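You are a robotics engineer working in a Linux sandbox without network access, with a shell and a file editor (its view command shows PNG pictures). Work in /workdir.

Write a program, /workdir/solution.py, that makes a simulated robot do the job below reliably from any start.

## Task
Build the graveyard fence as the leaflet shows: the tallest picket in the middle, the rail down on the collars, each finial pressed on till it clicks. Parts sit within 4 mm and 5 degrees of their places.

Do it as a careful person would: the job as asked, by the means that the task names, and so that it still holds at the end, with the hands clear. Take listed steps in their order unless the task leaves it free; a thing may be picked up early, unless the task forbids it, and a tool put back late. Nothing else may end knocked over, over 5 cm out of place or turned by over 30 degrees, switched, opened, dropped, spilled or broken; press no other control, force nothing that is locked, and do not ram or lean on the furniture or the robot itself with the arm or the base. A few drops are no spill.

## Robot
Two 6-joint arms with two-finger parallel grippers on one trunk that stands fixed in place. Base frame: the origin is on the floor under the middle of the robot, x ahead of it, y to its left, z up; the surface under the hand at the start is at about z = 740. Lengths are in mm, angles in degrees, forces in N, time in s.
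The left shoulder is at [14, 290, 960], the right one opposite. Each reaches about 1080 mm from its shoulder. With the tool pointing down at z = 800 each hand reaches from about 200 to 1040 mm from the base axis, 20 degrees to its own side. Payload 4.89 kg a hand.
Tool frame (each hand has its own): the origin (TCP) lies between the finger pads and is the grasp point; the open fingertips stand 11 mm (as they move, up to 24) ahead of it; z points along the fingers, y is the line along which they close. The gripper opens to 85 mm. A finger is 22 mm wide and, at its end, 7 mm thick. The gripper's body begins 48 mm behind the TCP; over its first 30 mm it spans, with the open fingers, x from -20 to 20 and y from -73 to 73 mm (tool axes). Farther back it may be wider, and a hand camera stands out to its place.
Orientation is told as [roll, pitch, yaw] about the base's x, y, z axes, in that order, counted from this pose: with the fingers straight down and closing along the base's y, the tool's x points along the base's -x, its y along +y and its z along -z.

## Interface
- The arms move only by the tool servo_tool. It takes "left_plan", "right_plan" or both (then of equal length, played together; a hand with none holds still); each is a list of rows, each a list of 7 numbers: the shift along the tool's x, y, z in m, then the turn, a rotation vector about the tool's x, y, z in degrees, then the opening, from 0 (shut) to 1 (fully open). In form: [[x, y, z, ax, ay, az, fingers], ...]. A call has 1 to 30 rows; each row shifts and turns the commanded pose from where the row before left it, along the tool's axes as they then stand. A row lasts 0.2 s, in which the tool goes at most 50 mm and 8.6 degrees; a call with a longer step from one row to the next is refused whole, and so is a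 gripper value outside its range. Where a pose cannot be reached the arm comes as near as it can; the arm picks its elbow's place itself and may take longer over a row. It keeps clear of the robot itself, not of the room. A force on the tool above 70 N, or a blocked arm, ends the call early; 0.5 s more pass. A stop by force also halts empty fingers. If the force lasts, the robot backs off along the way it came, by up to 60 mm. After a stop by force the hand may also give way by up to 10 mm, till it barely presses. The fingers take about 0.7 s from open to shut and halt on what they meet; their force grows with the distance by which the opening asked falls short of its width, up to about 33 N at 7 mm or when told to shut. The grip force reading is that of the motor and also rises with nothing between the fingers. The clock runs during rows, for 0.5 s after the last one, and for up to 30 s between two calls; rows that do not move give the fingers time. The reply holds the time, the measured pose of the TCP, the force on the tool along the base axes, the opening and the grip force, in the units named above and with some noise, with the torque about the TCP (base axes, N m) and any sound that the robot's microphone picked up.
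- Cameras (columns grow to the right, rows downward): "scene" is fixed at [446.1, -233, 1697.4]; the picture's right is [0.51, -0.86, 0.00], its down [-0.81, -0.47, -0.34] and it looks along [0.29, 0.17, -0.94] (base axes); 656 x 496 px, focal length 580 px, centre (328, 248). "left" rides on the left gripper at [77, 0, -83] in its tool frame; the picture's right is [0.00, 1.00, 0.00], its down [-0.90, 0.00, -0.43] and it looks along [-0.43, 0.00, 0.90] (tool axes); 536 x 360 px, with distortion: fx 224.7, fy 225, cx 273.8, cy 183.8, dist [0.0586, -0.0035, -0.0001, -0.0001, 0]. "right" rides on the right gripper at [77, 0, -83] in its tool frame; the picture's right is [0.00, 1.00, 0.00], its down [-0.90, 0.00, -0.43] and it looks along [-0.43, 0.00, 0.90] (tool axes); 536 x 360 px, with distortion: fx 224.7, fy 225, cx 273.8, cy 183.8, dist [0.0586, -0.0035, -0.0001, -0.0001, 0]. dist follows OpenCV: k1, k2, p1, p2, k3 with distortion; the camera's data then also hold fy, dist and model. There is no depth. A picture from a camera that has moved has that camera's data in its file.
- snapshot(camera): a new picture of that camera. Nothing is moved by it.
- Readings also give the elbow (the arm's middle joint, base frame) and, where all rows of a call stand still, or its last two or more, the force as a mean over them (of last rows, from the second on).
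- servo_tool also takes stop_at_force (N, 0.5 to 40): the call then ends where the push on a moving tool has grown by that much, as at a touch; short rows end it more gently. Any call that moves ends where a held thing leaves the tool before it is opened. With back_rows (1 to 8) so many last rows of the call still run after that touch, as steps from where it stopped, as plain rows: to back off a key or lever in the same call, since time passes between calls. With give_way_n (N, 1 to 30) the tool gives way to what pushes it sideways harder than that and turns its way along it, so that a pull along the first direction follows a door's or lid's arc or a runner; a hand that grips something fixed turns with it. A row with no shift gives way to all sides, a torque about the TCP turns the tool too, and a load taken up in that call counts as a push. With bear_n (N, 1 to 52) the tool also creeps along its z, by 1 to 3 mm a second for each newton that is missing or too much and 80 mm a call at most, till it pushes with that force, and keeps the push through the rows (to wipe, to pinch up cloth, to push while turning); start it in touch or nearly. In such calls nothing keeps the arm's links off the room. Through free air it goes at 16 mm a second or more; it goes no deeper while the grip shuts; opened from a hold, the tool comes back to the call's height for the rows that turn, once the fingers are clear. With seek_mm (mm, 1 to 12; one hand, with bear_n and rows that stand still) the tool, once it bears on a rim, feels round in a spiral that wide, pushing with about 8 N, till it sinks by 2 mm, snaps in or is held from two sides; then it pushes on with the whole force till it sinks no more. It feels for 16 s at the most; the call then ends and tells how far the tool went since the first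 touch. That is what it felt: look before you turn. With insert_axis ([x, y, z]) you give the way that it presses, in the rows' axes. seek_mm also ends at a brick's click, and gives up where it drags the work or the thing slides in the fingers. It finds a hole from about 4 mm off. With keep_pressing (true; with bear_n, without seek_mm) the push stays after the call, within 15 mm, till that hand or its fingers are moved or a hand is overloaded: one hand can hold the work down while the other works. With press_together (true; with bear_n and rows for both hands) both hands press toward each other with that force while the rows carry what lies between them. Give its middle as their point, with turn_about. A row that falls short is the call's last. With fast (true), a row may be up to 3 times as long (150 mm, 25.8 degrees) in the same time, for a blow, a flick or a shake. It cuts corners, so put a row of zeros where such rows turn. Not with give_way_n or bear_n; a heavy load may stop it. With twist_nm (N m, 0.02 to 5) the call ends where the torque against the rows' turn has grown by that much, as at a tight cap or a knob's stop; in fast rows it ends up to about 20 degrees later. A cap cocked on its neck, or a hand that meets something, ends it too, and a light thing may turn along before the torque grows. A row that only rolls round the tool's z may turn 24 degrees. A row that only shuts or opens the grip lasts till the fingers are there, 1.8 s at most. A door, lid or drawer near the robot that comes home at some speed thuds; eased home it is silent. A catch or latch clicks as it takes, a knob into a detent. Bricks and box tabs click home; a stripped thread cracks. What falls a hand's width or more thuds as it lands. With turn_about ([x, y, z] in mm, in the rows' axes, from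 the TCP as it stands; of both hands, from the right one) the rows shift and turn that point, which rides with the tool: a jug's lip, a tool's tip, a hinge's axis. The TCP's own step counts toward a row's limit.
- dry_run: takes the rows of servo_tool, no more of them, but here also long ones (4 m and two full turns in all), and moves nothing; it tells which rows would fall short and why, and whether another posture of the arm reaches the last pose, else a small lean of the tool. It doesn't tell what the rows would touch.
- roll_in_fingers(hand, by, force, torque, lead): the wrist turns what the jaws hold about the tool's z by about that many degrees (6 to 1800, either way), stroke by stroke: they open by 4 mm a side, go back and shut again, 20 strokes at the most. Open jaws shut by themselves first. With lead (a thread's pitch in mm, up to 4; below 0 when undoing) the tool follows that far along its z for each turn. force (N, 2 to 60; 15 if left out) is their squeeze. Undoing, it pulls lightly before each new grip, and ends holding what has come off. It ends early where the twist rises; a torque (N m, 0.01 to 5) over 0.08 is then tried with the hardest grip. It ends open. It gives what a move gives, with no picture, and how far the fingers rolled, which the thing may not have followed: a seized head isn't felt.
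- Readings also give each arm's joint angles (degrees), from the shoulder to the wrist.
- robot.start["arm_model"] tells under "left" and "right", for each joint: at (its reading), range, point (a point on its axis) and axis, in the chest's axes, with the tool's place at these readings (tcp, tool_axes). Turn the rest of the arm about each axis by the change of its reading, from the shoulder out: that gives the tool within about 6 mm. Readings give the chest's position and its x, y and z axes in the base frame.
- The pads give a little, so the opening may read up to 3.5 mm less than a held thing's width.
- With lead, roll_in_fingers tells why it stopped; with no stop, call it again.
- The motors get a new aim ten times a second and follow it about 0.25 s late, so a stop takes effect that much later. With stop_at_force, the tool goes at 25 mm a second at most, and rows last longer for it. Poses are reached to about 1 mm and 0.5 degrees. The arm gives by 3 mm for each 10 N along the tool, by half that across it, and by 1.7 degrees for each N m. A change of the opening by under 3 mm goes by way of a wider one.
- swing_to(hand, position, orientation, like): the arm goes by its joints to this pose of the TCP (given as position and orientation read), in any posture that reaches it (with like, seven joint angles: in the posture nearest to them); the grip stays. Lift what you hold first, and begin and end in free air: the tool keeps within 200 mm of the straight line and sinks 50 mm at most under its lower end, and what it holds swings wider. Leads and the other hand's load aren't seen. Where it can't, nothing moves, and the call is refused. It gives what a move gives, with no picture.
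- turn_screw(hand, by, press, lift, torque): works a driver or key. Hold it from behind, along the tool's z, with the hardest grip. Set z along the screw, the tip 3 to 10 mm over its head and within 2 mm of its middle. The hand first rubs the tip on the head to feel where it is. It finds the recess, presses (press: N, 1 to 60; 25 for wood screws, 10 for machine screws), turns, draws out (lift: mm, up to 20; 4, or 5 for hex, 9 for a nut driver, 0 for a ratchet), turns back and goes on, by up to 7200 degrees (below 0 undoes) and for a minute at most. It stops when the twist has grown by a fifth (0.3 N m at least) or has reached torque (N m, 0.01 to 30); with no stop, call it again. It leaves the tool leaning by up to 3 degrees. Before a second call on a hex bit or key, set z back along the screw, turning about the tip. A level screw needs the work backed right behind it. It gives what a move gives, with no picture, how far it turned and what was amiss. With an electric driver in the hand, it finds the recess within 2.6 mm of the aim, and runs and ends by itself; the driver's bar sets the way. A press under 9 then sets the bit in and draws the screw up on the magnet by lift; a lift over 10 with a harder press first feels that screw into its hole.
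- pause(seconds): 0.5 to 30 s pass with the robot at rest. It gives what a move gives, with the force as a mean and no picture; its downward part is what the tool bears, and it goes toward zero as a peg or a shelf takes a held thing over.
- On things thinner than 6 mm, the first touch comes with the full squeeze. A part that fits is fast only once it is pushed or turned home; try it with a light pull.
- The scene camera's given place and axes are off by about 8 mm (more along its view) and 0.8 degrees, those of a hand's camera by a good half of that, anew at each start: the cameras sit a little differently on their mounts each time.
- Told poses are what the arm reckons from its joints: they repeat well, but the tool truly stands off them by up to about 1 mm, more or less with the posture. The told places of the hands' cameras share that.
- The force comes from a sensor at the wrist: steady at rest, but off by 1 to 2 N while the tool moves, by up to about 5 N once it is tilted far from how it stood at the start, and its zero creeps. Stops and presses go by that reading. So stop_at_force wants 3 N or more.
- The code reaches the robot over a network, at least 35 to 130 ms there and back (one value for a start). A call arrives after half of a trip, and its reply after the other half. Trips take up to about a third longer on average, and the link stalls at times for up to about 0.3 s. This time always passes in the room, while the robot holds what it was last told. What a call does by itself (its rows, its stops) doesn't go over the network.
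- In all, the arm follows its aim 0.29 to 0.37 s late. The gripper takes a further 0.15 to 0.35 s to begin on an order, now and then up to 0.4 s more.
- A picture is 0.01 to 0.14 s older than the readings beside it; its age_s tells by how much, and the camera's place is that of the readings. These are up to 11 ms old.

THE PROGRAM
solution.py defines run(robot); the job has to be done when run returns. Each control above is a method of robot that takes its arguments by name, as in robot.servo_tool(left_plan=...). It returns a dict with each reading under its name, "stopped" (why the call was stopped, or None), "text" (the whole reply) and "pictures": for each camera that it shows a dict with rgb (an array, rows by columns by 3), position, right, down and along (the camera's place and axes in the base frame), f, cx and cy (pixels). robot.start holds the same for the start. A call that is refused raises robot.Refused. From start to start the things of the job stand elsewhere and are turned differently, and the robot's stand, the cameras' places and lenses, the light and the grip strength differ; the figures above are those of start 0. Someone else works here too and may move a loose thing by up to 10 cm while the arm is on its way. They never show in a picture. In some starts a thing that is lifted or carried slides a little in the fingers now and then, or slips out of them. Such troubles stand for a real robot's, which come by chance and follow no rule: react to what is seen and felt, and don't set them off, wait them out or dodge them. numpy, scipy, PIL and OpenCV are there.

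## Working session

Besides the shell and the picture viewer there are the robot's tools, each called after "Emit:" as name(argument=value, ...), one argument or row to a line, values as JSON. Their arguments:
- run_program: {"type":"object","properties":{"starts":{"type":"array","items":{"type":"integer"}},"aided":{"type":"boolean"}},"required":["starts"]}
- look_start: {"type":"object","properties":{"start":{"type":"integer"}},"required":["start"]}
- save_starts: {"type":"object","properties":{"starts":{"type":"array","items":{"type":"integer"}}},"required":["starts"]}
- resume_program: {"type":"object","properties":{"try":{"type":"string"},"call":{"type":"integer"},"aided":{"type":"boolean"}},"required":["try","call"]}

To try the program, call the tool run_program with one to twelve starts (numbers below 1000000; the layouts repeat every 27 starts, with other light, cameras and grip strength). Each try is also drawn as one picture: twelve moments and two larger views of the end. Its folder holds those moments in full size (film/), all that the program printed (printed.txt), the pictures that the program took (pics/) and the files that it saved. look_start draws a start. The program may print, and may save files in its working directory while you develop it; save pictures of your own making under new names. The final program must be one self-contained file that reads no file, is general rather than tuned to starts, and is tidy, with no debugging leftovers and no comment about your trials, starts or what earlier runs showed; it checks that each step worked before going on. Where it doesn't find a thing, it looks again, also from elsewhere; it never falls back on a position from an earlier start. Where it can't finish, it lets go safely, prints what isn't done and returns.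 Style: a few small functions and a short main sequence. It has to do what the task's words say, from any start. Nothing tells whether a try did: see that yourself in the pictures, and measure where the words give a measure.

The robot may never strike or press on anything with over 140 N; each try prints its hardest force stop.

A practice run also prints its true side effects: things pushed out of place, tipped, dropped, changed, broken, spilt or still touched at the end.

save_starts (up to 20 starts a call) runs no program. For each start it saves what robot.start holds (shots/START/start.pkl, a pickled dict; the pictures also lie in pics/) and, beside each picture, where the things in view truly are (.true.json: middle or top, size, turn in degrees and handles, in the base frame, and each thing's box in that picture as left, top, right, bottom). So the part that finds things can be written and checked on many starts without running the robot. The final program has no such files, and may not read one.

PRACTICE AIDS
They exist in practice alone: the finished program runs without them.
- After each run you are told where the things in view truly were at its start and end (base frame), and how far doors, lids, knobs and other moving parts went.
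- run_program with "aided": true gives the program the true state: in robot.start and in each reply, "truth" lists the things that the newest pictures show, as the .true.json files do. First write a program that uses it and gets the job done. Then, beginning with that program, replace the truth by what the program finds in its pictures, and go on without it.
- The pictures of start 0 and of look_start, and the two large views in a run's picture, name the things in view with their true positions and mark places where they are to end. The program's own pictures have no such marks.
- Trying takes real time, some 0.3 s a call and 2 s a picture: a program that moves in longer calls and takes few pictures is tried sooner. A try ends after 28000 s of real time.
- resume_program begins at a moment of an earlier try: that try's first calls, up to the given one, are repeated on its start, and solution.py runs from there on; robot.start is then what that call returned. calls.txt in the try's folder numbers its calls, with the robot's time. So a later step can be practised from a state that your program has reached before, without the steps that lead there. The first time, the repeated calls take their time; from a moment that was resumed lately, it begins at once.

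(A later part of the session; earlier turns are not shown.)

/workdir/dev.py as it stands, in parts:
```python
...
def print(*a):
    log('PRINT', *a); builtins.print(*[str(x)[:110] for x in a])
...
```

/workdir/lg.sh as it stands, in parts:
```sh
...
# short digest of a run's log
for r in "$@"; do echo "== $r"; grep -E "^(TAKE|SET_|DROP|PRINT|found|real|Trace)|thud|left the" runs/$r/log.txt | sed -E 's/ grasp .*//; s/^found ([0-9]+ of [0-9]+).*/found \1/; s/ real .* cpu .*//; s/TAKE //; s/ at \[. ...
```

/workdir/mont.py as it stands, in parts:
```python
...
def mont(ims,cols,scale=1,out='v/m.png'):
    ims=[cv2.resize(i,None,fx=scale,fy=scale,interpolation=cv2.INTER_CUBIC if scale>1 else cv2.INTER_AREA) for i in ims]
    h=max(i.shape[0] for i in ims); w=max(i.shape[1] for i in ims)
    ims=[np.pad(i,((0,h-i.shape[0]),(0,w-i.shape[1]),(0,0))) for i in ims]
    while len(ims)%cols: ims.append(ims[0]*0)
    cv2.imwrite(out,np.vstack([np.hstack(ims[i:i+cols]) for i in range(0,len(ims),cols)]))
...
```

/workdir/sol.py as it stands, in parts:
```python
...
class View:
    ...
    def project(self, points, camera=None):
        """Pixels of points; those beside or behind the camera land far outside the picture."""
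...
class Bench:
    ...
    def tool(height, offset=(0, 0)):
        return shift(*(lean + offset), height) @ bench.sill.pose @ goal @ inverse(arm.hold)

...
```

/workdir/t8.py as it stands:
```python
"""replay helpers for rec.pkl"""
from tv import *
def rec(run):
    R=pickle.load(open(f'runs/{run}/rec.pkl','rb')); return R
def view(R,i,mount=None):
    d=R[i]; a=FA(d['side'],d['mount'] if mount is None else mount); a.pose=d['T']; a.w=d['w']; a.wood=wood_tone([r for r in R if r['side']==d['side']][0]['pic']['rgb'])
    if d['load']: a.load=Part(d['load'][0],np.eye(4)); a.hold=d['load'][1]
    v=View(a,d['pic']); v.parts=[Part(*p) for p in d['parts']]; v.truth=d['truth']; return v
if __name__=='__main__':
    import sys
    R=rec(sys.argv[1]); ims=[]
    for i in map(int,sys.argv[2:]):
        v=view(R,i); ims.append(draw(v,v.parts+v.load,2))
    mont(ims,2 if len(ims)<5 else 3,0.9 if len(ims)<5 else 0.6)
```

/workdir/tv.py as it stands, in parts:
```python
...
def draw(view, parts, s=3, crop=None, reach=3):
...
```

Emit:
run_program(
  starts=[28,31,33,35,38,41,43,46],
  aided=true,
)

```text
start 28: the program ran to its end; ended at 646 s after 314 calls; force stops 0; side effects: none; picture: runs/012_start28/film.png
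truly, at the start (base frame, mm): fence sill middle [782.0, -64.0, 760.0], turned -89.0 degrees; short picket middle [566.0, 145.0, 765.0], turned -90.0 degrees; medium picket middle [579.0, 45.0, 765.0], turned -90.0 degrees; tall picket middle [590.0, 195.0, 765.0], turned -90.0 degrees; medium picket middle [579.0, 95.0, 765.0], turned -90.0 degrees; short picket middle [567.0, -5.0, 765.0], turned -90.0 degrees; fence rail middle [657.0, -208.0, 764.0], turned -90.0 degrees; finial middle [602.0, -353.0, 777.0], turned -158.0 degrees; finial middle [881.0, -44.0, 768.0], turned -41.0 degrees; finial middle [507.0, -262.0, 777.0], turned 58.0 degrees; finial middle [567.0, -119.0, 777.0], turned 39.0 degrees; finial middle [505.0, -342.0, 777.0], turned 178.0 degrees; blue jeans middle [670.0, 378.0, 804.0], its own corners (two of the hem, then the upper outer ends) [[626.0, 293.0, 807.0], [602.0, 315.0, 808.0], [765.0, 360.0, 812.0], [763.0, 347.0, 819.0]], the middle of its top edge [771.0, 469.0, 809.0], 25% lying open; folded blue jeans middle [661.0, 379.0, 779.0], turned -89.0 degrees; folded blue jeans middle [667.0, 389.0, 753.0], turned -91.0 degrees; parts board middle [591.0, -70.0, 752.0], turned -90.0 degrees
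truly, at the end (base frame, mm): fence sill middle [782.0, -64.0, 760.0], turned -89.0 degrees; short picket middle [780.0, 68.0, 831.0], turned -108.0 degrees; medium picket middle [783.0, -130.0, 844.0], turned -68.0 degrees; tall picket middle [782.0, -64.0, 856.0], turned -119.0 degrees; medium picket middle [781.0, 2.0, 844.0], turned -107.0 degrees; short picket middle [784.0, -196.0, 831.0], turned -82.0 degrees; fence rail middle [782.0, -64.0, 864.0], turned -89.0 degrees; finial middle [780.0, 68.0, 926.0], turned -125.0 degrees; finial middle [784.0, -196.0, 926.0], turned -31.0 degrees; finial middle [783.0, -130.0, 951.0], turned 102.0 degrees; finial middle [781.0, 2.0, 951.0], turned 47.0 degrees; finial middle [782.0, -64.0, 976.0], turned -126.0 degrees; orange t-shirt middle [651.0, -522.0, 793.0], its own corners (two of the hem, then the upper outer ends) [[772.0, -501.0, 795.0], [768.0, -566.0, 790.0], [681.0, -593.0, 791.0], [686.0, -450.0, 793.0]], the middle of its top edge [777.0, -522.0, 789.0], 27% lying open; folded orange t-shirt middle [661.0, -528.0, 771.0], turned -89.0 degrees; blue jeans middle [670.0, 378.0, 804.0], its own corners (two of the hem, then the upper outer ends) [[626.0, 293.0, 807.0], [602.0, 315.0, 808.0], [765.0, 360.0, 812.0], [763.0, 347.0, 819.0]], the middle of its top edge [771.0, 469.0, 809.0], 25% lying open; folded orange t-shirt middle [669.0, -523.0, 750.0], turned -91.0 degrees
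Setback: test drop finial
Setback: test drop short picket
Setback: test drop rail
The fence is built.

start 31: the program ran to its end; ended at 878 s after 402 calls; force stops 0; side effects: none; picture: runs/012_start31/film.png
truly, at the start (base frame, mm): fence sill middle [761.0, -84.0, 760.0], turned -89.0 degrees; short picket middle [531.0, 95.0, 765.0], turned -90.0 degrees; medium picket middle [543.0, -5.0, 765.0], turned -90.0 degrees; tall picket middle [556.0, 145.0, 765.0], turned -90.0 degrees; medium picket middle [543.0, 45.0, 765.0], turned -90.0 degrees; short picket middle [531.0, -55.0, 765.0], turned -90.0 degrees; fence rail middle [619.0, -259.0, 764.0], turned -90.0 degrees; finial middle [464.0, -110.0, 777.0], turned 48.0 degrees; finial middle [684.0, -326.0, 768.0], turned 124.0 degrees; finial middle [562.0, -297.0, 777.0], turned -62.0 degrees; finial middle [434.0, -440.0, 768.0], turned -163.0 degrees; finial middle [488.0, -162.0, 777.0], turned 64.0 degrees; blue jeans middle [620.0, 328.0, 804.0], its own corners (two of the hem, then the upper outer ends) [[576.0, 243.0, 807.0], [552.0, 265.0, 808.0], [715.0, 310.0, 812.0], [713.0, 297.0, 819.0]], the middle of its top edge [721.0, 419.0, 809.0], 25% lying open; orange t-shirt middle [601.0, -572.0, 793.0], its own corners (two of the hem, then the upper outer ends) [[722.0, -551.0, 795.0], [718.0, -616.0, 790.0], [631.0, -643.0, 791.0], [636.0, -500.0, 793.0]], the middle of its top edge [727.0, -572.0, 789.0], 27% lying open; folded blue jeans middle [611.0, 329.0, 779.0], turned -89.0 degrees; folded orange t-shirt middle [611.0, -578.0, 771.0], turned -89.0 degrees
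truly, at the end (base frame, mm): fence sill middle [761.0, -84.0, 760.0], turned -89.0 degrees; short picket middle [758.0, 48.0, 831.0], turned -69.0 degrees; medium picket middle [762.0, -150.0, 844.0], turned -84.0 degrees; tall picket middle [760.0, -84.0, 856.0], turned -118.0 degrees; medium picket middle [759.0, -18.0, 844.0], turned -85.0 degrees; short picket middle [763.0, -216.0, 831.0], turned -85.0 degrees; fence rail middle [760.0, -84.0, 864.0], turned -89.0 degrees; finial middle [759.0, -18.0, 951.0], turned -7.0 degrees; finial middle [698.0, -174.0, 752.0], turned -159.0 degrees; finial middle [758.0, 48.0, 926.0], turned -43.0 degrees; finial middle [762.0, -150.0, 951.0], turned 98.0 degrees; finial middle [763.0, -216.0, 926.0], turned 13.0 degrees; orange t-shirt middle [601.0, -572.0, 793.0], its own corners (two of the hem, then the upper outer ends) [[722.0, -551.0, 795.0], [718.0, -616.0, 790.0], [631.0, -643.0, 791.0], [636.0, -500.0, 793.0]], the middle of its top edge [727.0, -572.0, 789.0], 27% lying open; folded orange t-shirt middle [611.0, -578.0, 771.0], turned -89.0 degrees; folded orange t-shirt middle [619.0, -573.0, 750.0], turned -91.0 degrees; blue jeans middle [620.0, 328.0, 804.0], its own corners (two of the hem, then the upper outer ends) [[576.0, 243.0, 807.0], [552.0, 265.0, 808.0], [715.0, 310.0, 812.0], [713.0, 297.0, 819.0]], the middle of its top edge [721.0, 419.0, 809.0], 25% lying open
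Setback: test drop short picket
Setback: test drop rail
Setback: test drop finial
Setback: test drop finial
Setback: the finial cannot be brought to its place
Setback: the finial cannot be brought to its place
Setback: the finial cannot be brought to its place
Setback: the finial cannot be brought to its place
Setback: the finial cannot be brought to its place
Not done: finial at hole 3

start 33: the program ran to its end; ended at 582 s after 306 calls; force stops 0; side effects: none; picture: runs/012_start33/film.png
truly, at the start (base frame, mm): fence sill middle [768.0, -271.0, 760.0], turned -86.0 degrees; short picket middle [541.0, 65.0, 765.0], turned -91.0 degrees; medium picket middle [552.0, -35.0, 765.0], turned -91.0 degrees; tall picket middle [567.0, 114.0, 765.0], turned -91.0 degrees; medium picket middle [553.0, 15.0, 765.0], turned -91.0 degrees; short picket middle [539.0, -85.0, 765.0], turned -91.0 degrees; fence rail middle [623.0, -291.0, 764.0], turned -91.0 degrees; finial middle [448.0, -190.0, 777.0], turned 27.0 degrees; finial middle [486.0, -307.0, 777.0], turned 41.0 degrees; finial middle [666.0, -279.0, 777.0], turned -179.0 degrees; finial middle [510.0, -399.0, 777.0], turned 27.0 degrees; finial middle [439.0, -565.0, 768.0], turned -155.0 degrees; orange t-shirt middle [602.0, -621.0, 793.0], its own corners (two of the hem, then the upper outer ends) [[722.0, -601.0, 795.0], [718.0, -666.0, 790.0], [631.0, -692.0, 791.0], [636.0, -550.0, 793.0]], the middle of its top edge [727.0, -622.0, 789.0], 27% lying open; folded orange t-shirt middle [611.0, -628.0, 771.0], turned -89.0 degrees; folded orange t-shirt middle [620.0, -623.0, 750.0], turned -91.0 degrees; blue jeans middle [620.0, 279.0, 804.0], its own corners (two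 of the hem, then the upper outer ends) [[576.0, 193.0, 807.0], [552.0, 216.0, 808.0], [715.0, 260.0, 812.0], [713.0, 247.0, 819.0]], the middle of its top edge [721.0, 369.0, 809.0], 25% lying open
truly, at the end (base frame, mm): fence sill middle [768.0, -271.0, 760.0], turned -86.0 degrees; short picket middle [760.0, -139.0, 831.0], turned -81.0 degrees; medium picket middle [773.0, -337.0, 844.0], turned -93.0 degrees; tall picket middle [769.0, -271.0, 856.0], turned -127.0 degrees; medium picket middle [764.0, -205.0, 844.0], turned -20.0 degrees; short picket middle [777.0, -402.0, 831.0], turned -93.0 degrees; fence rail middle [768.0, -271.0, 864.0], turned -86.0 degrees; finial middle [773.0, -337.0, 951.0], turned 37.0 degrees; finial middle [764.0, -205.0, 951.0], turned 89.0 degrees; finial middle [760.0, -139.0, 926.0], turned -157.0 degrees; finial middle [777.0, -402.0, 926.0], turned 61.0 degrees; finial middle [769.0, -271.0, 976.0], turned -133.0 degrees; orange t-shirt middle [602.0, -621.0, 793.0], its own corners (two of the hem, then the upper outer ends) [[722.0, -601.0, 795.0], [718.0, -666.0, 790.0], [631.0, -692.0, 791.0], [636.0, -550.0, 793.0]], the middle of its top edge [727.0, -622.0, 789.0], 27% lying open; folded orange t-shirt middle [611.0, -628.0, 771.0], turned -89.0 degrees; folded orange t-shirt middle [620.0, -623.0, 750.0], turned -91.0 degrees; blue jeans middle [620.0, 279.0, 804.0], its own corners (two of the hem, then the upper outer ends) [[576.0, 193.0, 807.0], [552.0, 216.0, 808.0], [715.0, 260.0, 812.0], [713.0, 247.0, 819.0]], the middle of its top edge [721.0, 369.0, 809.0], 25% lying open
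Setback: test drop medium picket
Setback: test drop rail
The fence is built.

start 35: the program ran to its end; ended at 900 s after 404 calls; force stops 0; side effects: none; picture: runs/012_start35/film.png
truly, at the start (base frame, mm): fence sill middle [737.0, -64.0, 760.0], turned -89.0 degrees; short picket middle [530.0, 145.0, 765.0], turned -90.0 degrees; medium picket middle [543.0, 45.0, 765.0], turned -90.0 degrees; tall picket middle [555.0, 195.0, 765.0], turned -90.0 degrees; medium picket middle [543.0, 95.0, 765.0], turned -90.0 degrees; short picket middle [531.0, -5.0, 765.0], turned -90.0 degrees; fence rail middle [619.0, -209.0, 764.0], turned -90.0 degrees; finial middle [418.0, -161.0, 768.0], turned 27.0 degrees; finial middle [528.0, -82.0, 777.0], turned -56.0 degrees; finial middle [499.0, -324.0, 777.0], turned 55.0 degrees; finial middle [447.0, -229.0, 777.0], turned -157.0 degrees; finial middle [545.0, -333.0, 777.0], turned 171.0 degrees; blue jeans middle [620.0, 379.0, 804.0], its own corners (two of the hem, then the upper outer ends) [[576.0, 293.0, 807.0], [552.0, 316.0, 808.0], [715.0, 360.0, 812.0], [713.0, 347.0, 819.0]], the middle of its top edge [721.0, 469.0, 809.0], 25% lying open; orange t-shirt middle [602.0, -521.0, 793.0], its own corners (two of the hem, then the upper outer ends) [[722.0, -501.0, 795.0], [718.0, -566.0, 790.0], [631.0, -592.0, 791.0], [636.0, -450.0, 793.0]], the middle of its top edge [727.0, -522.0, 789.0], 27% lying open; folded blue jeans middle [611.0, 379.0, 779.0], turned -89.0 degrees; folded orange t-shirt middle [611.0, -528.0, 771.0], turned -89.0 degrees
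truly, at the end (base frame, mm): fence sill middle [737.0, -64.0, 760.0], turned -89.0 degrees; short picket middle [739.0, -197.0, 831.0], turned -94.0 degrees; medium picket middle [738.0, -130.0, 844.0], turned -95.0 degrees; tall picket middle [737.0, -64.0, 856.0], turned -118.0 degrees; medium picket middle [736.0, 2.0, 844.0], turned -106.0 degrees; short picket middle [734.0, 68.0, 831.0], turned -95.0 degrees; fence rail middle [737.0, -64.0, 864.0], turned -89.0 degrees; finial middle [738.0, -130.0, 951.0], turned 15.0 degrees; finial middle [734.0, 68.0, 926.0], turned -60.0 degrees; finial middle [739.0, -197.0, 926.0], turned 114.0 degrees; finial middle [736.0, 2.0, 951.0], turned -126.0 degrees; finial middle [681.0, -90.0, 753.0], turned -155.0 degrees; orange t-shirt middle [602.0, -521.0, 793.0], its own corners (two of the hem, then the upper outer ends) [[722.0, -501.0, 795.0], [718.0, -566.0, 790.0], [631.0, -592.0, 791.0], [636.0, -450.0, 793.0]], the middle of its top edge [727.0, -522.0, 789.0], 27% lying open; folded orange t-shirt middle [611.0, -528.0, 771.0], turned -89.0 degrees; blue jeans middle [620.0, 379.0, 804.0], its own corners (two of the hem, then the upper outer ends) [[576.0, 293.0, 807.0], [552.0, 316.0, 808.0], [715.0, 360.0, 812.0], [713.0, 347.0, 819.0]], the middle of its top edge [721.0, 469.0, 809.0], 25% lying open; folded orange t-shirt middle [620.0, -523.0, 750.0], turned -91.0 degrees
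Setback: test drop finial
Setback: test drop finial
Setback: stopped in row 14 (left hand): the held thing left the tool; the commanded pose is now the measured one
Setback: the finial cannot be brought to its place
Setback: the finial cannot be brought to its place
Setback: the finial cannot be brought to its place
Setback: the finial cannot be brought to its place
Setback: the finial cannot be brought to its place
Setback: the finial cannot be brought to its place
Not done: finial at hole 3

start 38: the program ran to its end; ended at 971 s after 419 calls; force stops 0; side effects: none; picture: runs/012_start38/film.png
truly, at the start (base frame, mm): fence sill middle [885.0, -93.0, 760.0], turned 92.0 degrees; short picket middle [664.0, 205.0, 765.0], turned -93.0 degrees; medium picket middle [671.0, 104.0, 765.0], turned -93.0 degrees; tall picket middle [691.0, 253.0, 765.0], turned -93.0 degrees; medium picket middle [674.0, 154.0, 765.0], turned -93.0 degrees; short picket middle [656.0, 55.0, 765.0], turned -93.0 degrees; fence rail middle [734.0, -153.0, 764.0], turned -93.0 degrees; finial middle [594.0, -140.0, 777.0], turned 165.0 degrees; finial middle [524.0, -125.0, 768.0], turned 159.0 degrees; finial middle [665.0, -25.0, 777.0], turned 31.0 degrees; finial middle [513.0, -48.0, 768.0], turned -179.0 degrees; finial middle [656.0, -227.0, 777.0], turned -135.0 degrees; parts board middle [676.0, -11.0, 752.0], turned -93.0 degrees; blue jeans middle [720.0, 428.0, 804.0], its own corners (two of the hem, then the upper outer ends) [[676.0, 343.0, 807.0], [652.0, 365.0, 808.0], [815.0, 410.0, 812.0], [813.0, 397.0, 819.0]], the middle of its top edge [821.0, 519.0, 809.0], 25% lying open; folded blue jeans middle [711.0, 429.0, 779.0], turned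 -89.0 degrees; orange t-shirt middle [701.0, -472.0, 793.0], its own corners (two of the hem, then the upper outer ends) [[822.0, -451.0, 795.0], [818.0, -516.0, 790.0], [731.0, -543.0, 791.0], [736.0, -400.0, 793.0]], the middle of its top edge [827.0, -472.0, 789.0], 27% lying open
truly, at the end (base frame, mm): fence sill middle [885.0, -93.0, 760.0], turned 92.0 degrees; short picket middle [890.0, -225.0, 832.0], turned -94.0 degrees; medium picket middle [882.0, -27.0, 844.0], turned -102.0 degrees; tall picket middle [885.0, -93.0, 857.0], turned -118.0 degrees; medium picket middle [887.0, -159.0, 844.0], turned -96.0 degrees; short picket middle [879.0, 39.0, 832.0], turned -107.0 degrees; fence rail middle [884.0, -93.0, 864.0], turned -88.0 degrees; finial middle [889.0, -225.0, 926.0], turned 162.0 degrees; finial middle [882.0, -27.0, 951.0], turned 155.0 degrees; finial middle [885.0, -93.0, 976.0], turned 26.0 degrees; finial middle [887.0, -159.0, 951.0], turned 178.0 degrees; finial middle [879.0, 39.0, 926.0], turned -115.0 degrees; orange t-shirt middle [701.0, -472.0, 793.0], its own corners (two of the hem, then the upper outer ends) [[822.0, -451.0, 795.0], [818.0, -516.0, 790.0], [731.0, -543.0, 791.0], [736.0, -400.0, 793.0]], the middle of its top edge [827.0, -472.0, 789.0], 27% lying open; blue jeans middle [720.0, 428.0, 804.0], its own corners (two of the hem, then the upper outer ends) [[676.0, 343.0, 807.0], [652.0, 365.0, 808.0], [815.0, 410.0, 812.0], [813.0, 397.0, 819.0]], the middle of its top edge [821.0, 519.0, 809.0], 25% lying open; folded orange t-shirt middle [711.0, -478.0, 771.0], turned -89.0 degrees; folded blue jeans middle [711.0, 429.0, 779.0], turned -89.0 degrees
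Setback: test drop medium picket
Setback: test drop medium picket
Setback: test drop rail
Setback: the fingers met something at the rail
Setback: the fingers met something at the rail
Setback: the fingers met something at the rail
Setback: test drop finial
The fence is built.

start 41: the program ran to its end; ended at 1086 s after 489 calls; force stops 0; side effects: none; picture: runs/012_start41/film.png
truly, at the start (base frame, mm): fence sill middle [885.0, -83.0, 760.0], turned -91.0 degrees; short picket middle [681.0, 95.0, 765.0], turned -90.0 degrees; medium picket middle [693.0, -5.0, 765.0], turned -90.0 degrees; tall picket middle [706.0, 145.0, 765.0], turned -90.0 degrees; medium picket middle [693.0, 45.0, 765.0], turned -90.0 degrees; short picket middle [681.0, -55.0, 765.0], turned -90.0 degrees; fence rail middle [769.0, -259.0, 764.0], turned -90.0 degrees; finial middle [687.0, -158.0, 777.0], turned 20.0 degrees; finial middle [708.0, -399.0, 777.0], turned 62.0 degrees; finial middle [575.0, -240.0, 768.0], turned 90.0 degrees; finial middle [620.0, -297.0, 777.0], turned -59.0 degrees; finial middle [619.0, -129.0, 777.0], turned -170.0 degrees; parts board middle [704.0, -120.0, 752.0], turned -90.0 degrees; blue jeans middle [770.0, 328.0, 804.0], its own corners (two of the hem, then the upper outer ends) [[726.0, 243.0, 807.0], [702.0, 265.0, 808.0], [865.0, 310.0, 812.0], [863.0, 297.0, 819.0]], the middle of its top edge [871.0, 419.0, 809.0], 25% lying open; folded blue jeans middle [761.0, 329.0, 779.0], turned -89.0 degrees; folded blue jeans middle [767.0, 339.0, 753.0], turned -91.0 degrees
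truly, at the end (base frame, mm): fence sill middle [885.0, -83.0, 760.0], turned -91.0 degrees; short picket middle [887.0, 49.0, 831.0], turned 36.0 degrees; medium picket middle [886.0, -17.0, 844.0], turned -109.0 degrees; tall picket middle [885.0, -83.0, 856.0], turned -109.0 degrees; medium picket middle [884.0, -149.0, 844.0], turned -97.0 degrees; fence rail middle [885.0, -84.0, 864.0], turned 89.0 degrees; finial middle [828.0, -129.0, 758.0], turned -176.0 degrees; finial middle [887.0, 49.0, 926.0], turned 93.0 degrees; finial middle [886.0, -17.0, 951.0], turned 108.0 degrees; finial middle [883.0, -215.0, 926.0], turned -40.0 degrees; finial middle [884.0, -149.0, 951.0], turned -162.0 degrees
Setback: test drop short picket
Setback: the short picket cannot be brought to its place
Setback: the short picket cannot be brought to its place
Setback: the short picket cannot be brought to its place
Setback: test drop rail
Setback: test drop finial
Setback: the finial is no longer where it was
Setback: no finial is in sight
Setback: the finial cannot be brought to its place
Not done: finial at hole 3

start 43: the program ran to its end; ended at 594 s after 310 calls; force stops 0; side effects: none; picture: runs/012_start43/film.png
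truly, at the start (base frame, mm): fence sill middle [749.0, -185.0, 760.0], turned 87.0 degrees; short picket middle [530.0, 45.0, 765.0], turned -90.0 degrees; medium picket middle [543.0, -55.0, 765.0], turned -90.0 degrees; tall picket middle [555.0, 95.0, 765.0], turned -90.0 degrees; medium picket middle [543.0, -5.0, 765.0], turned -90.0 degrees; short picket middle [531.0, -105.0, 765.0], turned -90.0 degrees; fence rail middle [619.0, -309.0, 764.0], turned -90.0 degrees; finial middle [474.0, -190.0, 777.0], turned 28.0 degrees; finial middle [566.0, -189.0, 777.0], turned 60.0 degrees; finial middle [418.0, -365.0, 768.0], turned 9.0 degrees; finial middle [484.0, -283.0, 777.0], turned -19.0 degrees; finial middle [525.0, -432.0, 777.0], turned -63.0 degrees; parts board middle [554.0, -170.0, 752.0], turned -90.0 degrees; blue jeans middle [620.0, 279.0, 804.0], its own corners (two of the hem, then the upper outer ends) [[576.0, 193.0, 807.0], [552.0, 215.0, 808.0], [715.0, 260.0, 812.0], [713.0, 247.0, 819.0]], the middle of its top edge [721.0, 369.0, 809.0], 25% lying open; orange t-shirt middle [602.0, -621.0, 793.0], its own corners (two of the hem, then the upper outer ends) [[722.0, -601.0, 795.0], [718.0, -666.0, 790.0], [631.0, -692.0, 791.0], [636.0, -550.0, 793.0]], the middle of its top edge [727.0, -622.0, 789.0], 27% lying open; folded blue jeans middle [611.0, 279.0, 779.0], turned -89.0 degrees
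truly, at the end (base frame, mm): fence sill middle [749.0, -185.0, 760.0], turned 87.0 degrees; short picket middle [744.0, -317.0, 831.0], turned -86.0 degrees; medium picket middle [753.0, -119.0, 844.0], turned -88.0 degrees; tall picket middle [750.0, -185.0, 856.0], turned -121.0 degrees; medium picket middle [747.0, -251.0, 844.0], turned -75.0 degrees; short picket middle [756.0, -53.0, 831.0], turned -86.0 degrees; fence rail middle [749.0, -185.0, 864.0], turned -93.0 degrees; finial middle [744.0, -317.0, 926.0], turned 45.0 degrees; finial middle [756.0, -53.0, 926.0], turned 63.0 degrees; finial middle [749.0, -186.0, 976.0], turned 80.0 degrees; finial middle [747.0, -251.0, 951.0], turned 34.0 degrees; finial middle [753.0, -119.0, 951.0], turned 1.0 degrees; orange t-shirt middle [602.0, -621.0, 793.0], its own corners (two of the hem, then the upper outer ends) [[722.0, -601.0, 795.0], [718.0, -666.0, 790.0], [631.0, -692.0, 791.0], [636.0, -550.0, 793.0]], the middle of its top edge [727.0, -622.0, 789.0], 27% lying open; folded orange t-shirt middle [611.0, -628.0, 771.0], turned -89.0 degrees; folded orange t-shirt middle [620.0, -623.0, 750.0], turned -91.0 degrees; blue jeans middle [620.0, 279.0, 804.0], its own corners (two of the hem, then the upper outer ends) [[576.0, 193.0, 807.0], [552.0, 215.0, 808.0], [715.0, 260.0, 812.0], [713.0, 247.0, 819.0]], the middle of its top edge [721.0, 369.0, 809.0], 25% lying open
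Setback: test drop medium picket
Setback: test drop finial
The fence is built.

start 46: the program ran to its end; ended at 664 s after 243 calls; force stops 0; side effects: none; picture: runs/012_start46/film.png
truly, at the start (base frame, mm): fence sill middle [769.0, -53.0, 760.0], turned -85.0 degrees; short picket middle [537.0, 155.0, 765.0], turned -92.0 degrees; medium picket middle [547.0, 55.0, 765.0], turned -92.0 degrees; tall picket middle [563.0, 204.0, 765.0], turned -92.0 degrees; medium picket middle [548.0, 105.0, 765.0], turned -92.0 degrees; short picket middle [533.0, 5.0, 765.0], turned -92.0 degrees; fence rail middle [627.0, -232.0, 764.0], turned -80.0 degrees; finial middle [451.0, -242.0, 777.0], turned 31.0 degrees; finial middle [668.0, -7.0, 777.0], turned 71.0 degrees; finial middle [446.0, -52.0, 777.0], turned -11.0 degrees; finial middle [440.0, -168.0, 777.0], turned -94.0 degrees; finial middle [536.0, -327.0, 777.0], turned 36.0 degrees; blue jeans middle [620.0, 378.0, 804.0], its own corners (two of the hem, then the upper outer ends) [[576.0, 293.0, 807.0], [552.0, 315.0, 808.0], [715.0, 360.0, 812.0], [713.0, 347.0, 819.0]], the middle of its top edge [721.0, 469.0, 809.0], 25% lying open; orange t-shirt middle [601.0, -522.0, 793.0], its own corners (two of the hem, then the upper outer ends) [[722.0, -501.0, 795.0], [718.0, -566.0, 790.0], [631.0, -593.0, 791.0], [636.0, -450.0, 793.0]], the middle of its top edge [727.0, -522.0, 789.0], 27% lying open; folded blue jeans middle [611.0, 379.0, 779.0], turned -89.0 degrees; folded orange t-shirt middle [611.0, -528.0, 771.0], turned -89.0 degrees
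truly, at the end (base frame, mm): fence sill middle [769.0, -53.0, 760.0], turned -85.0 degrees; short picket middle [537.0, 155.0, 765.0], turned -92.0 degrees; medium picket middle [778.0, -66.0, 791.0], turned 110.0 degrees; tall picket middle [769.0, -53.0, 857.0], turned -89.0 degrees; medium picket middle [775.0, -119.0, 844.0], turned -92.0 degrees; short picket middle [533.0, 5.0, 765.0], turned -92.0 degrees; fence rail middle [627.0, -232.0, 764.0], turned -80.0 degrees; finial middle [451.0, -242.0, 777.0], turned 31.0 degrees; finial middle [668.0, -7.0, 777.0], turned 71.0 degrees; finial middle [446.0, -52.0, 777.0], turned -11.0 degrees; finial middle [440.0, -168.0, 777.0], turned -94.0 degrees; finial middle [536.0, -327.0, 777.0], turned 36.0 degrees; orange t-shirt middle [601.0, -522.0, 793.0], its own corners (two of the hem, then the upper outer ends) [[722.0, -501.0, 795.0], [718.0, -566.0, 790.0], [631.0, -593.0, 791.0], [636.0, -450.0, 793.0]], the middle of its top edge [727.0, -522.0, 789.0], 27% lying open; folded orange t-shirt middle [611.0, -528.0, 771.0], turned -89.0 degrees; blue jeans middle [620.0, 378.0, 804.0], its own corners (two of the hem, then the upper outer ends) [[576.0, 293.0, 807.0], [552.0, 315.0, 808.0], [715.0, 360.0, 812.0], [713.0, 347.0, 819.0]], the middle of its top edge [721.0, 469.0, 809.0], 25% lying open; folded orange t-shirt middle [619.0, -523.0, 750.0], turned -91.0 degrees
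Setback: test drop medium picket
Setback: the medium picket cannot be brought to its place
Setback: the medium picket cannot be brought to its place
Setback: no medium picket is in sight
Setback: the medium picket cannot be brought to its place
Setback: the medium picket is no longer where it was
Setback: the medium picket cannot be brought to its place
Setback: the medium picket cannot be brought to its place
Setback: the medium picket is no longer where it was
Not done: medium picket at hole 4, short picket at hole 1, short picket at hole 5, rail at hole 3, finial at h
```

```bash
cd /workdir; for s in 28 31 33 35 38 41 43 46; do echo == $s; grep -E "^(TAKE|SET_|DROP|PRINT|found|Trace)|left the" runs/012_start$s/log.txt | sed -E 's/ grasp .*//; s/^found ([0-9]+ of [0-9]+) ?(.{0,24}).*/found \1 \2/; s/ real .* cpu .*//; s/TAKE //; s/ at \[.*\] lean/ L/; s/ picket//; s/PRINT Setback: test drop.*//; s/ cost//' | cut -c1-80 | tr '\n' '|' | cut -c1-1500; echo; done
```

```text
== 28
found 1 of 1 s[777 -58 772]|found 11 of 11 t[589 195 765] r[ 657 -2|SET_ASIDE finial|finial right 0.1 L 25|SET_DOWN [ 516. -174.  749.]|DROP finial at [ 516.5 -175.5  773.4]  None||found 11 of 11 t[590 194 764] m[579  44|tall left 0.6 L 58|medium right 0.9 L 58|medium left 0.6 L 58|short left 0.6 L 50|DROP short at [510.  104.  812.2]  None||found 8 of 8 r[ 657 -209  764] s[569 |short right 0.6 L 58|short left 0.2 L 50|rail left 1.0 L 4|DROP rail at [781.8 -63.5 966.3] descent None||found 5 of 5 f[ 566 -119  772] f[ 521|finial right 0.7 L 25|finial right 0.7 L 25|finial right 0.8 L 25|finial right 0.8 L 25|finial right 0.8 L 25|PRINT The fence is built.|

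== 31
found 1 of 1 s[759 -87 769]|found 11 of 11 m[544  -5 763] t[555 146|tall left 0.6 L 58|medium right 1.2 L 58|medium right 1.4 L 58|short right 1.1 L 58|short left 1.0 L 50|DROP short at [448.   94.6 814.4]  None||found 7 of 7 r[ 619 -259  764] s[538 |short left 0.7 L 58|rail left 1.0 L 4|DROP rail at [761.2 -82.8 966.4]  None||found 5 of 5 f[ 684 -326  763] f[ 488|finial right 0.7 L 25|finial right 0.6 L 25|DROP finial at [ 713.3 -215.6  927.5]  thud||found 4 of 4 f[ 698 -179  753]lying f|SET_ASIDE finial|finial right 1.0 L 25|finial right 1.1 L 25|finial right 1.2 L 25|DROP finial at [ 531.3 -336.2  845.6]  None||found 2 of 2 f[ 698 -179  753]lying f|SET_ASIDE finial|finial right 2.8 L 75|SET_ASIDE finial|PRINT Setback: the finial cannot be brought to its place|found 1 of 1 f[ 698 -178  752]lying|SET_ASIDE finial|SET_ASIDE finial|PRINT Setback: the finial cannot be brought to its place|found 1 of 1 f[ 698 -179  752]lying|SET_ASIDE finial|SET_ASIDE finial|PRINT Setback: the finial cannot be brought to its place|found 1 of 1 f[ 698 -178  753]lying|SET_ASIDE finial|SET_ASIDE finial|PRINT Setback: the finial cannot be brought to its place|found 1 of 1 f[ 698 -178  752]lying|SET_ASIDE finial|SET_ASIDE finial|PRINT Setback: the finial cannot be brought to its place|PRINT Not done: finial at hole 3|

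== 33
found 1 of 1 s[ 760 -276  770]|found 11 of 11 m[553 -35 765] t[567 114|tall left 0.9 L 58|medium right 1.3 L 50|medium right 0.7 L 58|DROP medium at [ 619.  -129.7  823. ]  thud||found 9 of 9 m[651 -61 759] s[540 -86|medium right 3.8 L 58|short right 0.2 L 50|short right 0.3 L 50|rail right 1.3 L 4|DROP rail at [ 624.6 -294.2 1026.9]  None||found 6 of 6 f[ 666 -280  772] r[ 625|rail right 1.3 L 4|finial right 0.7 L 25|finial right 0.8 L 25|finial right 0.8 L 25|finial right 0.8 L 25|finial right 1.2 L 0|PRINT The fence is built.|

== 35
found 1 of 1 s[734 -66 777]|found 11 of 11 t[555 195 765] m[544  45|tall left 0.6 L 58|medium right 0.9 L 58|medium left 0.7 L 58|short left 0.6 L 50|short left 0.6 L 58|rail left 1.0 L 4|finial right 0.8 L 25|finial right 0.8 L 25|DROP finial at [ 740.7 -196.1  915.2]  None||found 3 of 3 f[ 418 -161  763] f[ 545|finial right 1.3 L 25|finial right 0.7 L 25|DROP finial at [686.6   0.5 953.6]  thud||found 3 of 3 f[680 -85 754]lying f[ 4|SET_ASIDE finial|finial left 0.9 L 25|   send 250 l 15  t524 [675.4   2.2 986.3] F [0.  1.  0.9] w 0.0 thud stopped in|PRINT Setback: stopped in row 14 (left hand): the held thing left the tool; the |found 3 of 3 f[680 -85 754]lying f[51|SET_ASIDE finial|finial left 1.0 L 25|finial right 2.7 L 75|SET_ASIDE finial|PRINT Setback: the finial cannot be brought to its place|found 1 of 1 f[679 -86 754]lying|SET_ASIDE finial|SET_ASIDE finial|PRINT Setback: the finial cannot be brought to its place|found 1 of 1 f[679 -85 754]lying|SET_ASIDE finial|SET_ASIDE finial|PRINT Setback: the finial cannot be brought to its place|found 1 of 1 f[679 -85 754]lying|SET_ASIDE finial|SET_ASIDE finial|PRINT Setback: the finial cannot be brought to its place|found 1 of 1 f[680 -85 754]lying|SET_ASIDE finial|SET_ASIDE finial|PRINT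 Setback: the finial cannot be brought to its place|found 1 of 1 f[679 -85 755]lying|SET_ASIDE finial|SET_ASIDE finial|PRINT Setback: the finial cannot be brought to its place|PRINT Not done: finial at hole 3|

== 38
found 1 of 1 s[886 -94 770]|found 11 of 11 t[690 254 765] m[672 105|tall left 0.6 L 58|medium left 0.9 L 58|DROP medium at [ 888.1 -157.7  773.5] descent None||found 9 of 9 m[672 105 765] s[659  56|medium left 0.6 L 58|DROP medium at [883.1 -25.4 783.2]  None||found 8 of 8 s[666 205 766] s[659  56|short left 2.2 L 58|short left 0.5 L 58|rail right 1.4 L 4|DROP rail at [834.5 -90.7 978.3]  None||found 6 of 6 r[803 -99 753] f[665 -24|SET_ASIDE rail|rail right 7.2 L 13|PRINT Setback: the fingers met something at the rail|found 6 of 6 r[803 -98 753] f[665 -24|SET_ASIDE rail|rail right 7.2 L 13|PRINT Setback: the fingers met something at the rail|found 6 of 6 r[803 -98 753] f[665 -24|SET_ASIDE rail|rail right 7.9 L 13|PRINT Setback: the fingers met something at the rail|found 6 of 6 f[665 -24 772] r[803 -98|SET_ASIDE rail|rail right 8.1 L 13|SET_DOWN [ 734.1 -152.6  757.3]|rail right 1.4 L 4|finial right 0.8 L 25|DROP finial at [879.9  40.1 908. ] descent None||found 4 of 4 f[665 -24 772] f[ 524 -1|finial left 1.5 L 25|finial right 0.7 L 25|finial right 0.7 L 25|finial right 0.7 L 25|finial right 0.8 L 25|PRINT The fence is built.|

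== 41
found 1 of 1 s[886 -77 772]|found 11 of 11 m[694  -5 765] s[684 -55|tall left 0.7 L 58|medium left 1.2 L 58|medium right 1.4 L 66|short right 0.7 L 58|short left 0.6 L 58|DROP short at [696.4  81.5 814.4]  thud||found 7 of 7 s[764  18 763] f[ 620 -1|SET_ASIDE short|short right 4.2 L 90|SET_DOWN [ 826.9 -408.   764. ]|SET_ASIDE short|short right 1.1 L 90|SET_DOWN [ 826.9 -408.   764. ]|SET_ASIDE short|short right 1.1 L 90|SET_DOWN [ 826.9 -408.   764. ]|PRINT Setback: the short cannot be brought to its place|found 7 of 7 s[ 912 -410  751] f[ 688|SET_ASIDE short|short right 2.2 L 90|SET_DOWN [ 556.9 -750.   764. ]|SET_ASIDE short|short right 1.4 L 90|SET_DOWN [ 556.9 -750.   764. ]|SET_ASIDE short|short right 1.4 L 90|SET_DOWN [ 556.9 -750.   764. ]|PRINT Setback: the short cannot be brought to its place|found 7 of 7 r[ 769 -259  764] f[ 688|SET_ASIDE short|PRINT Setback: the short cannot be brought to its place|found 7 of 7 f[ 688 -158  772] f[ 620|short right 10.8 L 66|rail right 1.4 L 4|DROP rail at [ 841.1 -199.6  956.5]  thud||found 6 of 6 r[ 815 -210  782] f[ 709|rail right 1.1 L 4|finial right 0.8 L 25|finial right 0.6 L 25|finial right 0.7 L 25|finial right 0.7 L 25|finial right 2.4 L 62|DROP finial at [824.7 -86.9 968. ]  thud||found 1 of 1 f[ 825 -115  766]lying|SET_ASIDE finial|finial right 4.4 L 25|PRINT Setback: the finial is no longer where it was|found 0 of 1 |PRINT Setback: no finial is in sight|found 1 of 1 f[ 827 -124  759]lying|SET_ASIDE finial|SET_ASIDE fini

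== 43
found 1 of 1 s[ 750 -183  770]|found 11 of 11 m[543 -54 766] t[554  95|tall left 0.8 L 58|medium right 0.8 L 58|DROP medium at [458.1 -66.4 814.6]  None||found 10 of 10 m[550 -58 768] m[543  -4|medium right 0.8 L 58|medium right 1.9 L 50|short right 0.3 L 50|short right 0.5 L 58|rail right 1.8 L 4|finial right 0.7 L 25|finial right 0.7 L 25|finial right 0.8 L 25|finial right 0.8 L 25|finial right 1.2 L 25|DROP finial at [ 416.8 -364.9  789.6]  None||found 1 of 1 f[ 459 -375  762]lying|finial right 1.6 L 62|PRINT The fence is built.|

== 46
found 1 of 1 s[761 -48 770]|found 11 of 11 t[563 204 764] m[547  55|tall left 0.9 L 58|medium right 0.8 L 58|DROP medium at [ 705.6 -106.8  847.3]  thud||found 10 of 10 s[535   5 764] m[549 105|medium right 0.9 L 58|SET_ASIDE medium|PRINT Setback: the medium cannot be brought to its place|found 9 of 9 s[535   5 764] r[ 627 -2|SET_ASIDE medium|PRINT Setback: the medium cannot be brought to its place|found 8 of 9 s[535   5 764] s[539 156|PRINT Setback: no medium is in sight|found 9 of 9 r[ 626 -232  764] s[535 |SET_ASIDE medium|PRINT Setback: the medium cannot be brought to its place|found 9 of 9 s[535   5 764] s[539 155|medium left 3.6 L 58|PRINT Setback: the medium is no longer where it was|found 9 of 9 s[535   5 764] f[668  -7|SET_ASIDE medium|PRINT Setback: the medium cannot be brought to its place|found 9 of 9 r[ 627 -232  763] s[535 |SET_ASIDE medium|PRINT Setback: the medium cannot be brought to its place|found 9 of 9 s[535   5 765] s[539 155|medium right 1.1 L 58|PRINT Setback: the medium is no longer where it was|PRINT Not done: medium at hole 4, short picket at hole 1, short picket at hole 5|
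```

```bash
cd /workdir && python3 - <<'E'
from t8 import *
ims=[]
for st,name in ((31,'finial'),(35,'finial'),(41,'finial'),(46,'medium picket')):
    R=rec(f'012_start{st}')
    t=[t for t in R[-1]['truth']+R[-4]['truth']+R[-5]['truth'] if t['name']==name and t['tilt']>30][0]; print(st,t)
    best=None
    for i in range(len(R)-16,len(R)):
        v=view(R,i); p=v.project(np.array([t['centre']]))[0]
        if 60<p[0]<476 and 45<p[1]<190:
            d=np.linalg.norm(v.tool[:3,3]-t['centre'])
            if best is None or d<best[0]: best=d,v,p,i
    d,v,p,i=best; x=int(np.clip(p[0]-90,0,356)); y=int(np.clip(p[1]-60,0,240)); print(i,d)
    ims.append(draw(v,[],4,crop=(x,y,x+180,y+120)))
mont(ims,2,1.0)
E
```

```text
31 {'name': 'finial', 'centre': [698.0, -174.0, 752.0], 'size': [26.0, 26.0, 56.0], 'yaw': -159.0, 'tilt': 96, 'foot_top_z': [733.0, 771.0]}
123 330.5823649258985
35 {'name': 'finial', 'centre': [681.0, -90.0, 753.0], 'size': [26.0, 26.0, 56.0], 'yaw': -155.0, 'tilt': 110, 'foot_top_z': [726.0, 780.0]}
123 324.4752070651933
41 {'name': 'finial', 'centre': [828.0, -129.0, 758.0], 'size': [26.0, 26.0, 56.0], 'yaw': -176.0, 'tilt': 114, 'foot_top_z': [732.0, 784.0]}
137 322.8696950783705
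46 {'name': 'medium picket', 'centre': [778.0, -66.0, 791.0], 'size': [23.0, 23.0, 190.0], 'yaw': 110.0, 'tilt': 87, 'foot_top_z': [770.0, 812.0]}
84 248.23122285482143
```

View /workdir/v/m.png

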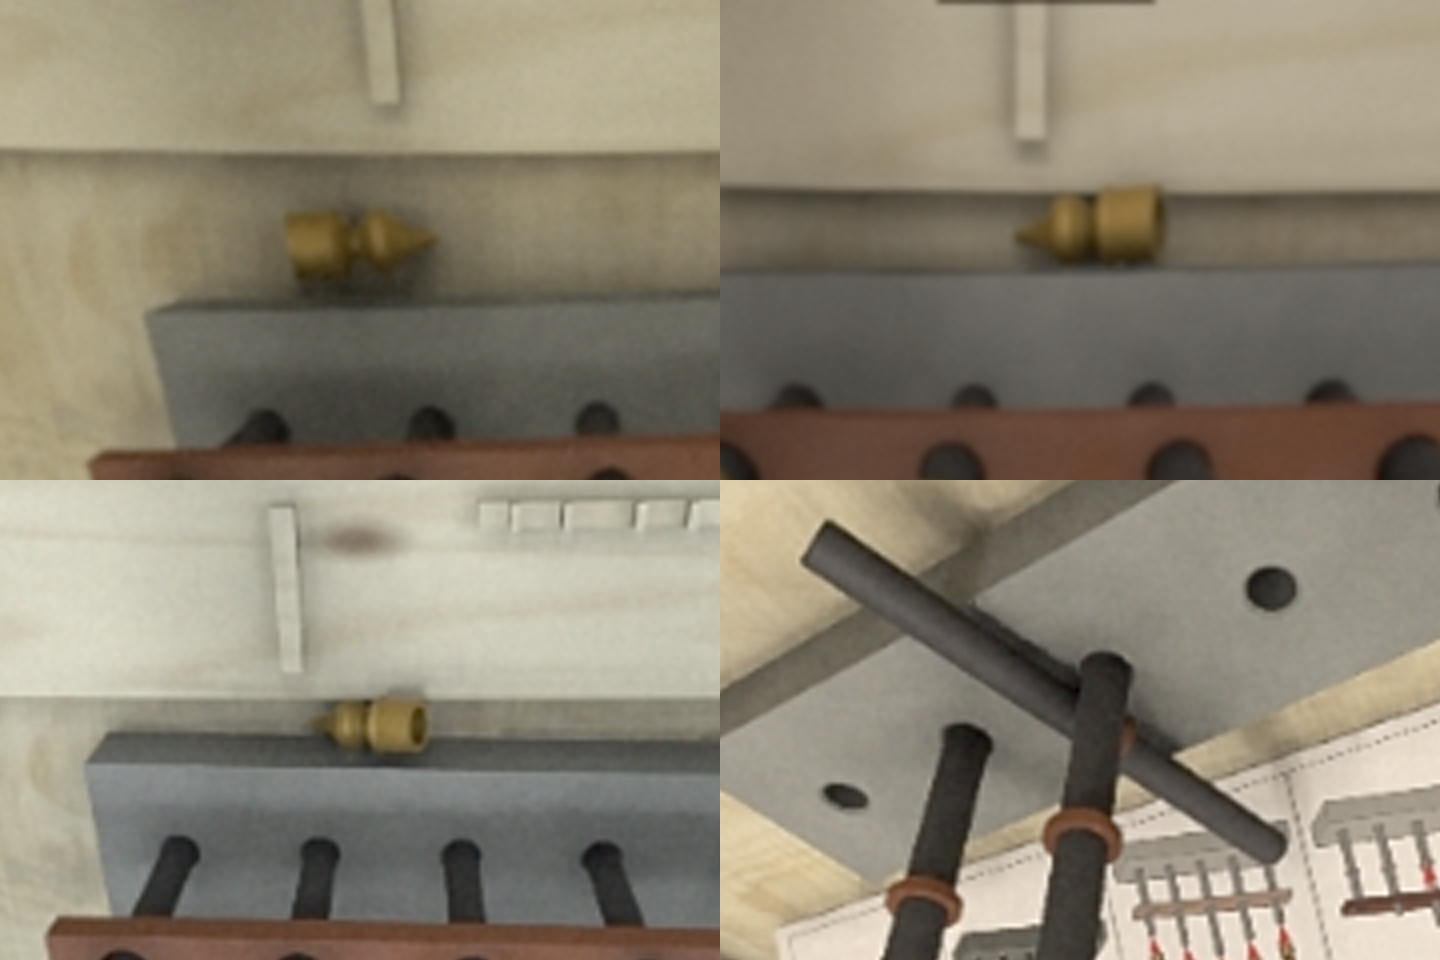

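```bash
cd /workdir && grep -A12 "^TAKE rail right cost [78]" runs/012_start38/log.txt | grep -E "TAKE|TOUCH|stop_at|fit rail" | cut -c1-150; python3 - <<'E'
from t8 import *
R=rec('012_start38'); print([t for r in R[45:60] for t in r['truth'] if 'rail' in t['name']][0])
R=rec('012_start41'); ims=[]
for i,r in enumerate(R):
    if i>38 and not r['load'] and r['w']>80 and r['side']=='right' and abs(r['T'][1,3]+60)<60 and r['T'][0,3]>700: print(i,[t for t in r['truth'] if 'short' in t['name']]); ims.append(draw(view(R,i),[],1)); break
R=rec('012_start38')
for i,r in enumerate(R):
    if i>52 and 44<r['w']<46 and not r['load']: v=view(R,i); ims.append(draw(v,[p for p in v.parts if p.name=='rail'],1)); break
mont(ims,2,1.4)
E
```

```text
TAKE rail right cost 7.2 at [803.1 -98.6 753. ] lean 13 grasp [-113.3    3.7   24.6] real 562 cpu 72
  fit rail [67] 116 6 moved [-0.   0.5 -0.   0.4  0.7 -0. ] err [-0.3  0.4  0.1] tilt 6.7/167
  fit rail [67] 117 6 moved [-0.   0.   0.   0.3  0.1 -0. ] err [-0.3  0.4  0.1] tilt 6.9/167
   send 199 r 9 {'stop_at_force': 6} t487 [ 803.  -212.5  773.9] F [ 0.7 -1.1  1.2] w 45.2  TOUCH
TAKE rail right cost 7.2 at [802.9 -98.  753.4] lean 13 grasp [-146.3    3.7   24.6] real 628 cpu 83
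  fit rail [76] 97 11 moved [ 0.2  0.2 -0.   0.2  0.1  0.1] err [-0.3  1.3  0.4] tilt 9.8/167
  fit rail [76] 97 11 moved [ 0.   0.   0.   0.1 -0.  -0. ] err [-0.3  1.3  0.4] tilt 10.0/167
   send 224 r 8 {'stop_at_force': 6} t555 [ 804.6 -244.4  772.5] F [ 0.8 -0.4  1.8] w 45.2  TOUCH
TAKE rail right cost 7.9 at [803.1 -97.9 753. ] lean 13 grasp [-76.3   3.7  24.6] real 687 cpu 93
  fit rail [85] 132 5 moved [-1.   0.6  0.   0.1  0.8 -0.2] err [-0.5  0.2  0. ] tilt 5.8/167
  fit rail [85] 132 5 moved [-0.   0.   0.   0.1  0.1 -0. ] err [-0.5  0.2  0.1] tilt 5.8/167
   send 249 r 8 {'stop_at_force': 6} t621 [ 801.9 -175.5  774.5] F [ 1.3 -1.   1.8] w 45.2  TOUCH
TAKE rail right cost 8.1 at [802.9 -98.2 753.8] lean 13 grasp [-31.3   3.7  24.6] real 755 cpu 107
  fit rail [94] 122 9 moved [-0.7  0.4 -0.2  0.6  0.7 -0.1] err [-0.5  0.2  0.7] tilt 7.6/167
  fit rail [94] 122 9 moved [-0.1  0.  -0.1  0.5 -0.   0. ] err [-0.5  0.1  0.6] tilt 8.1/167
   send 274 r 8 {'stop_at_force': 6} t690 [ 801.5 -131.2  773.3] F [ 0.7 -0.7  1.6] w 45.2  TOUCH
  fit rail [95] 78 0 moved [ 0.   0.2 -0.2 -0.2 -0.1  0. ] err [-0.7  0.1  0.4] tilt 7.9/168
  fit rail [94, 95] 202 8 moved [ 0.2 -0.  -0.3  1.5 -0.  -0. ] err [-0.5  0.3  0.1] tilt 9.4/168
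{'name': 'fence rail', 'centre': [734.0, -153.0, 764.0], 'size': [320.0, 32.0, 14.0], 'yaw': -93.0, 'tilt': 0, 'foot_top_z': [757.0, 771.0]}
41 [{'name': 'short picket', 'centre': [760.0, 19.0, 763.0], 'size': [23.0, 23.0, 165.0], 'yaw': 81.0, 'tilt': 95, 'foot_top_z': [740.0, 786.0]}, {'name': 'short picket', 'centre': [883.0, -215.0, 831.0], 'size': [23.0, 23.0, 165.0], 'yaw': -97.0, 'tilt': 0, 'foot_top_z': [749.0, 914.0]}]
```

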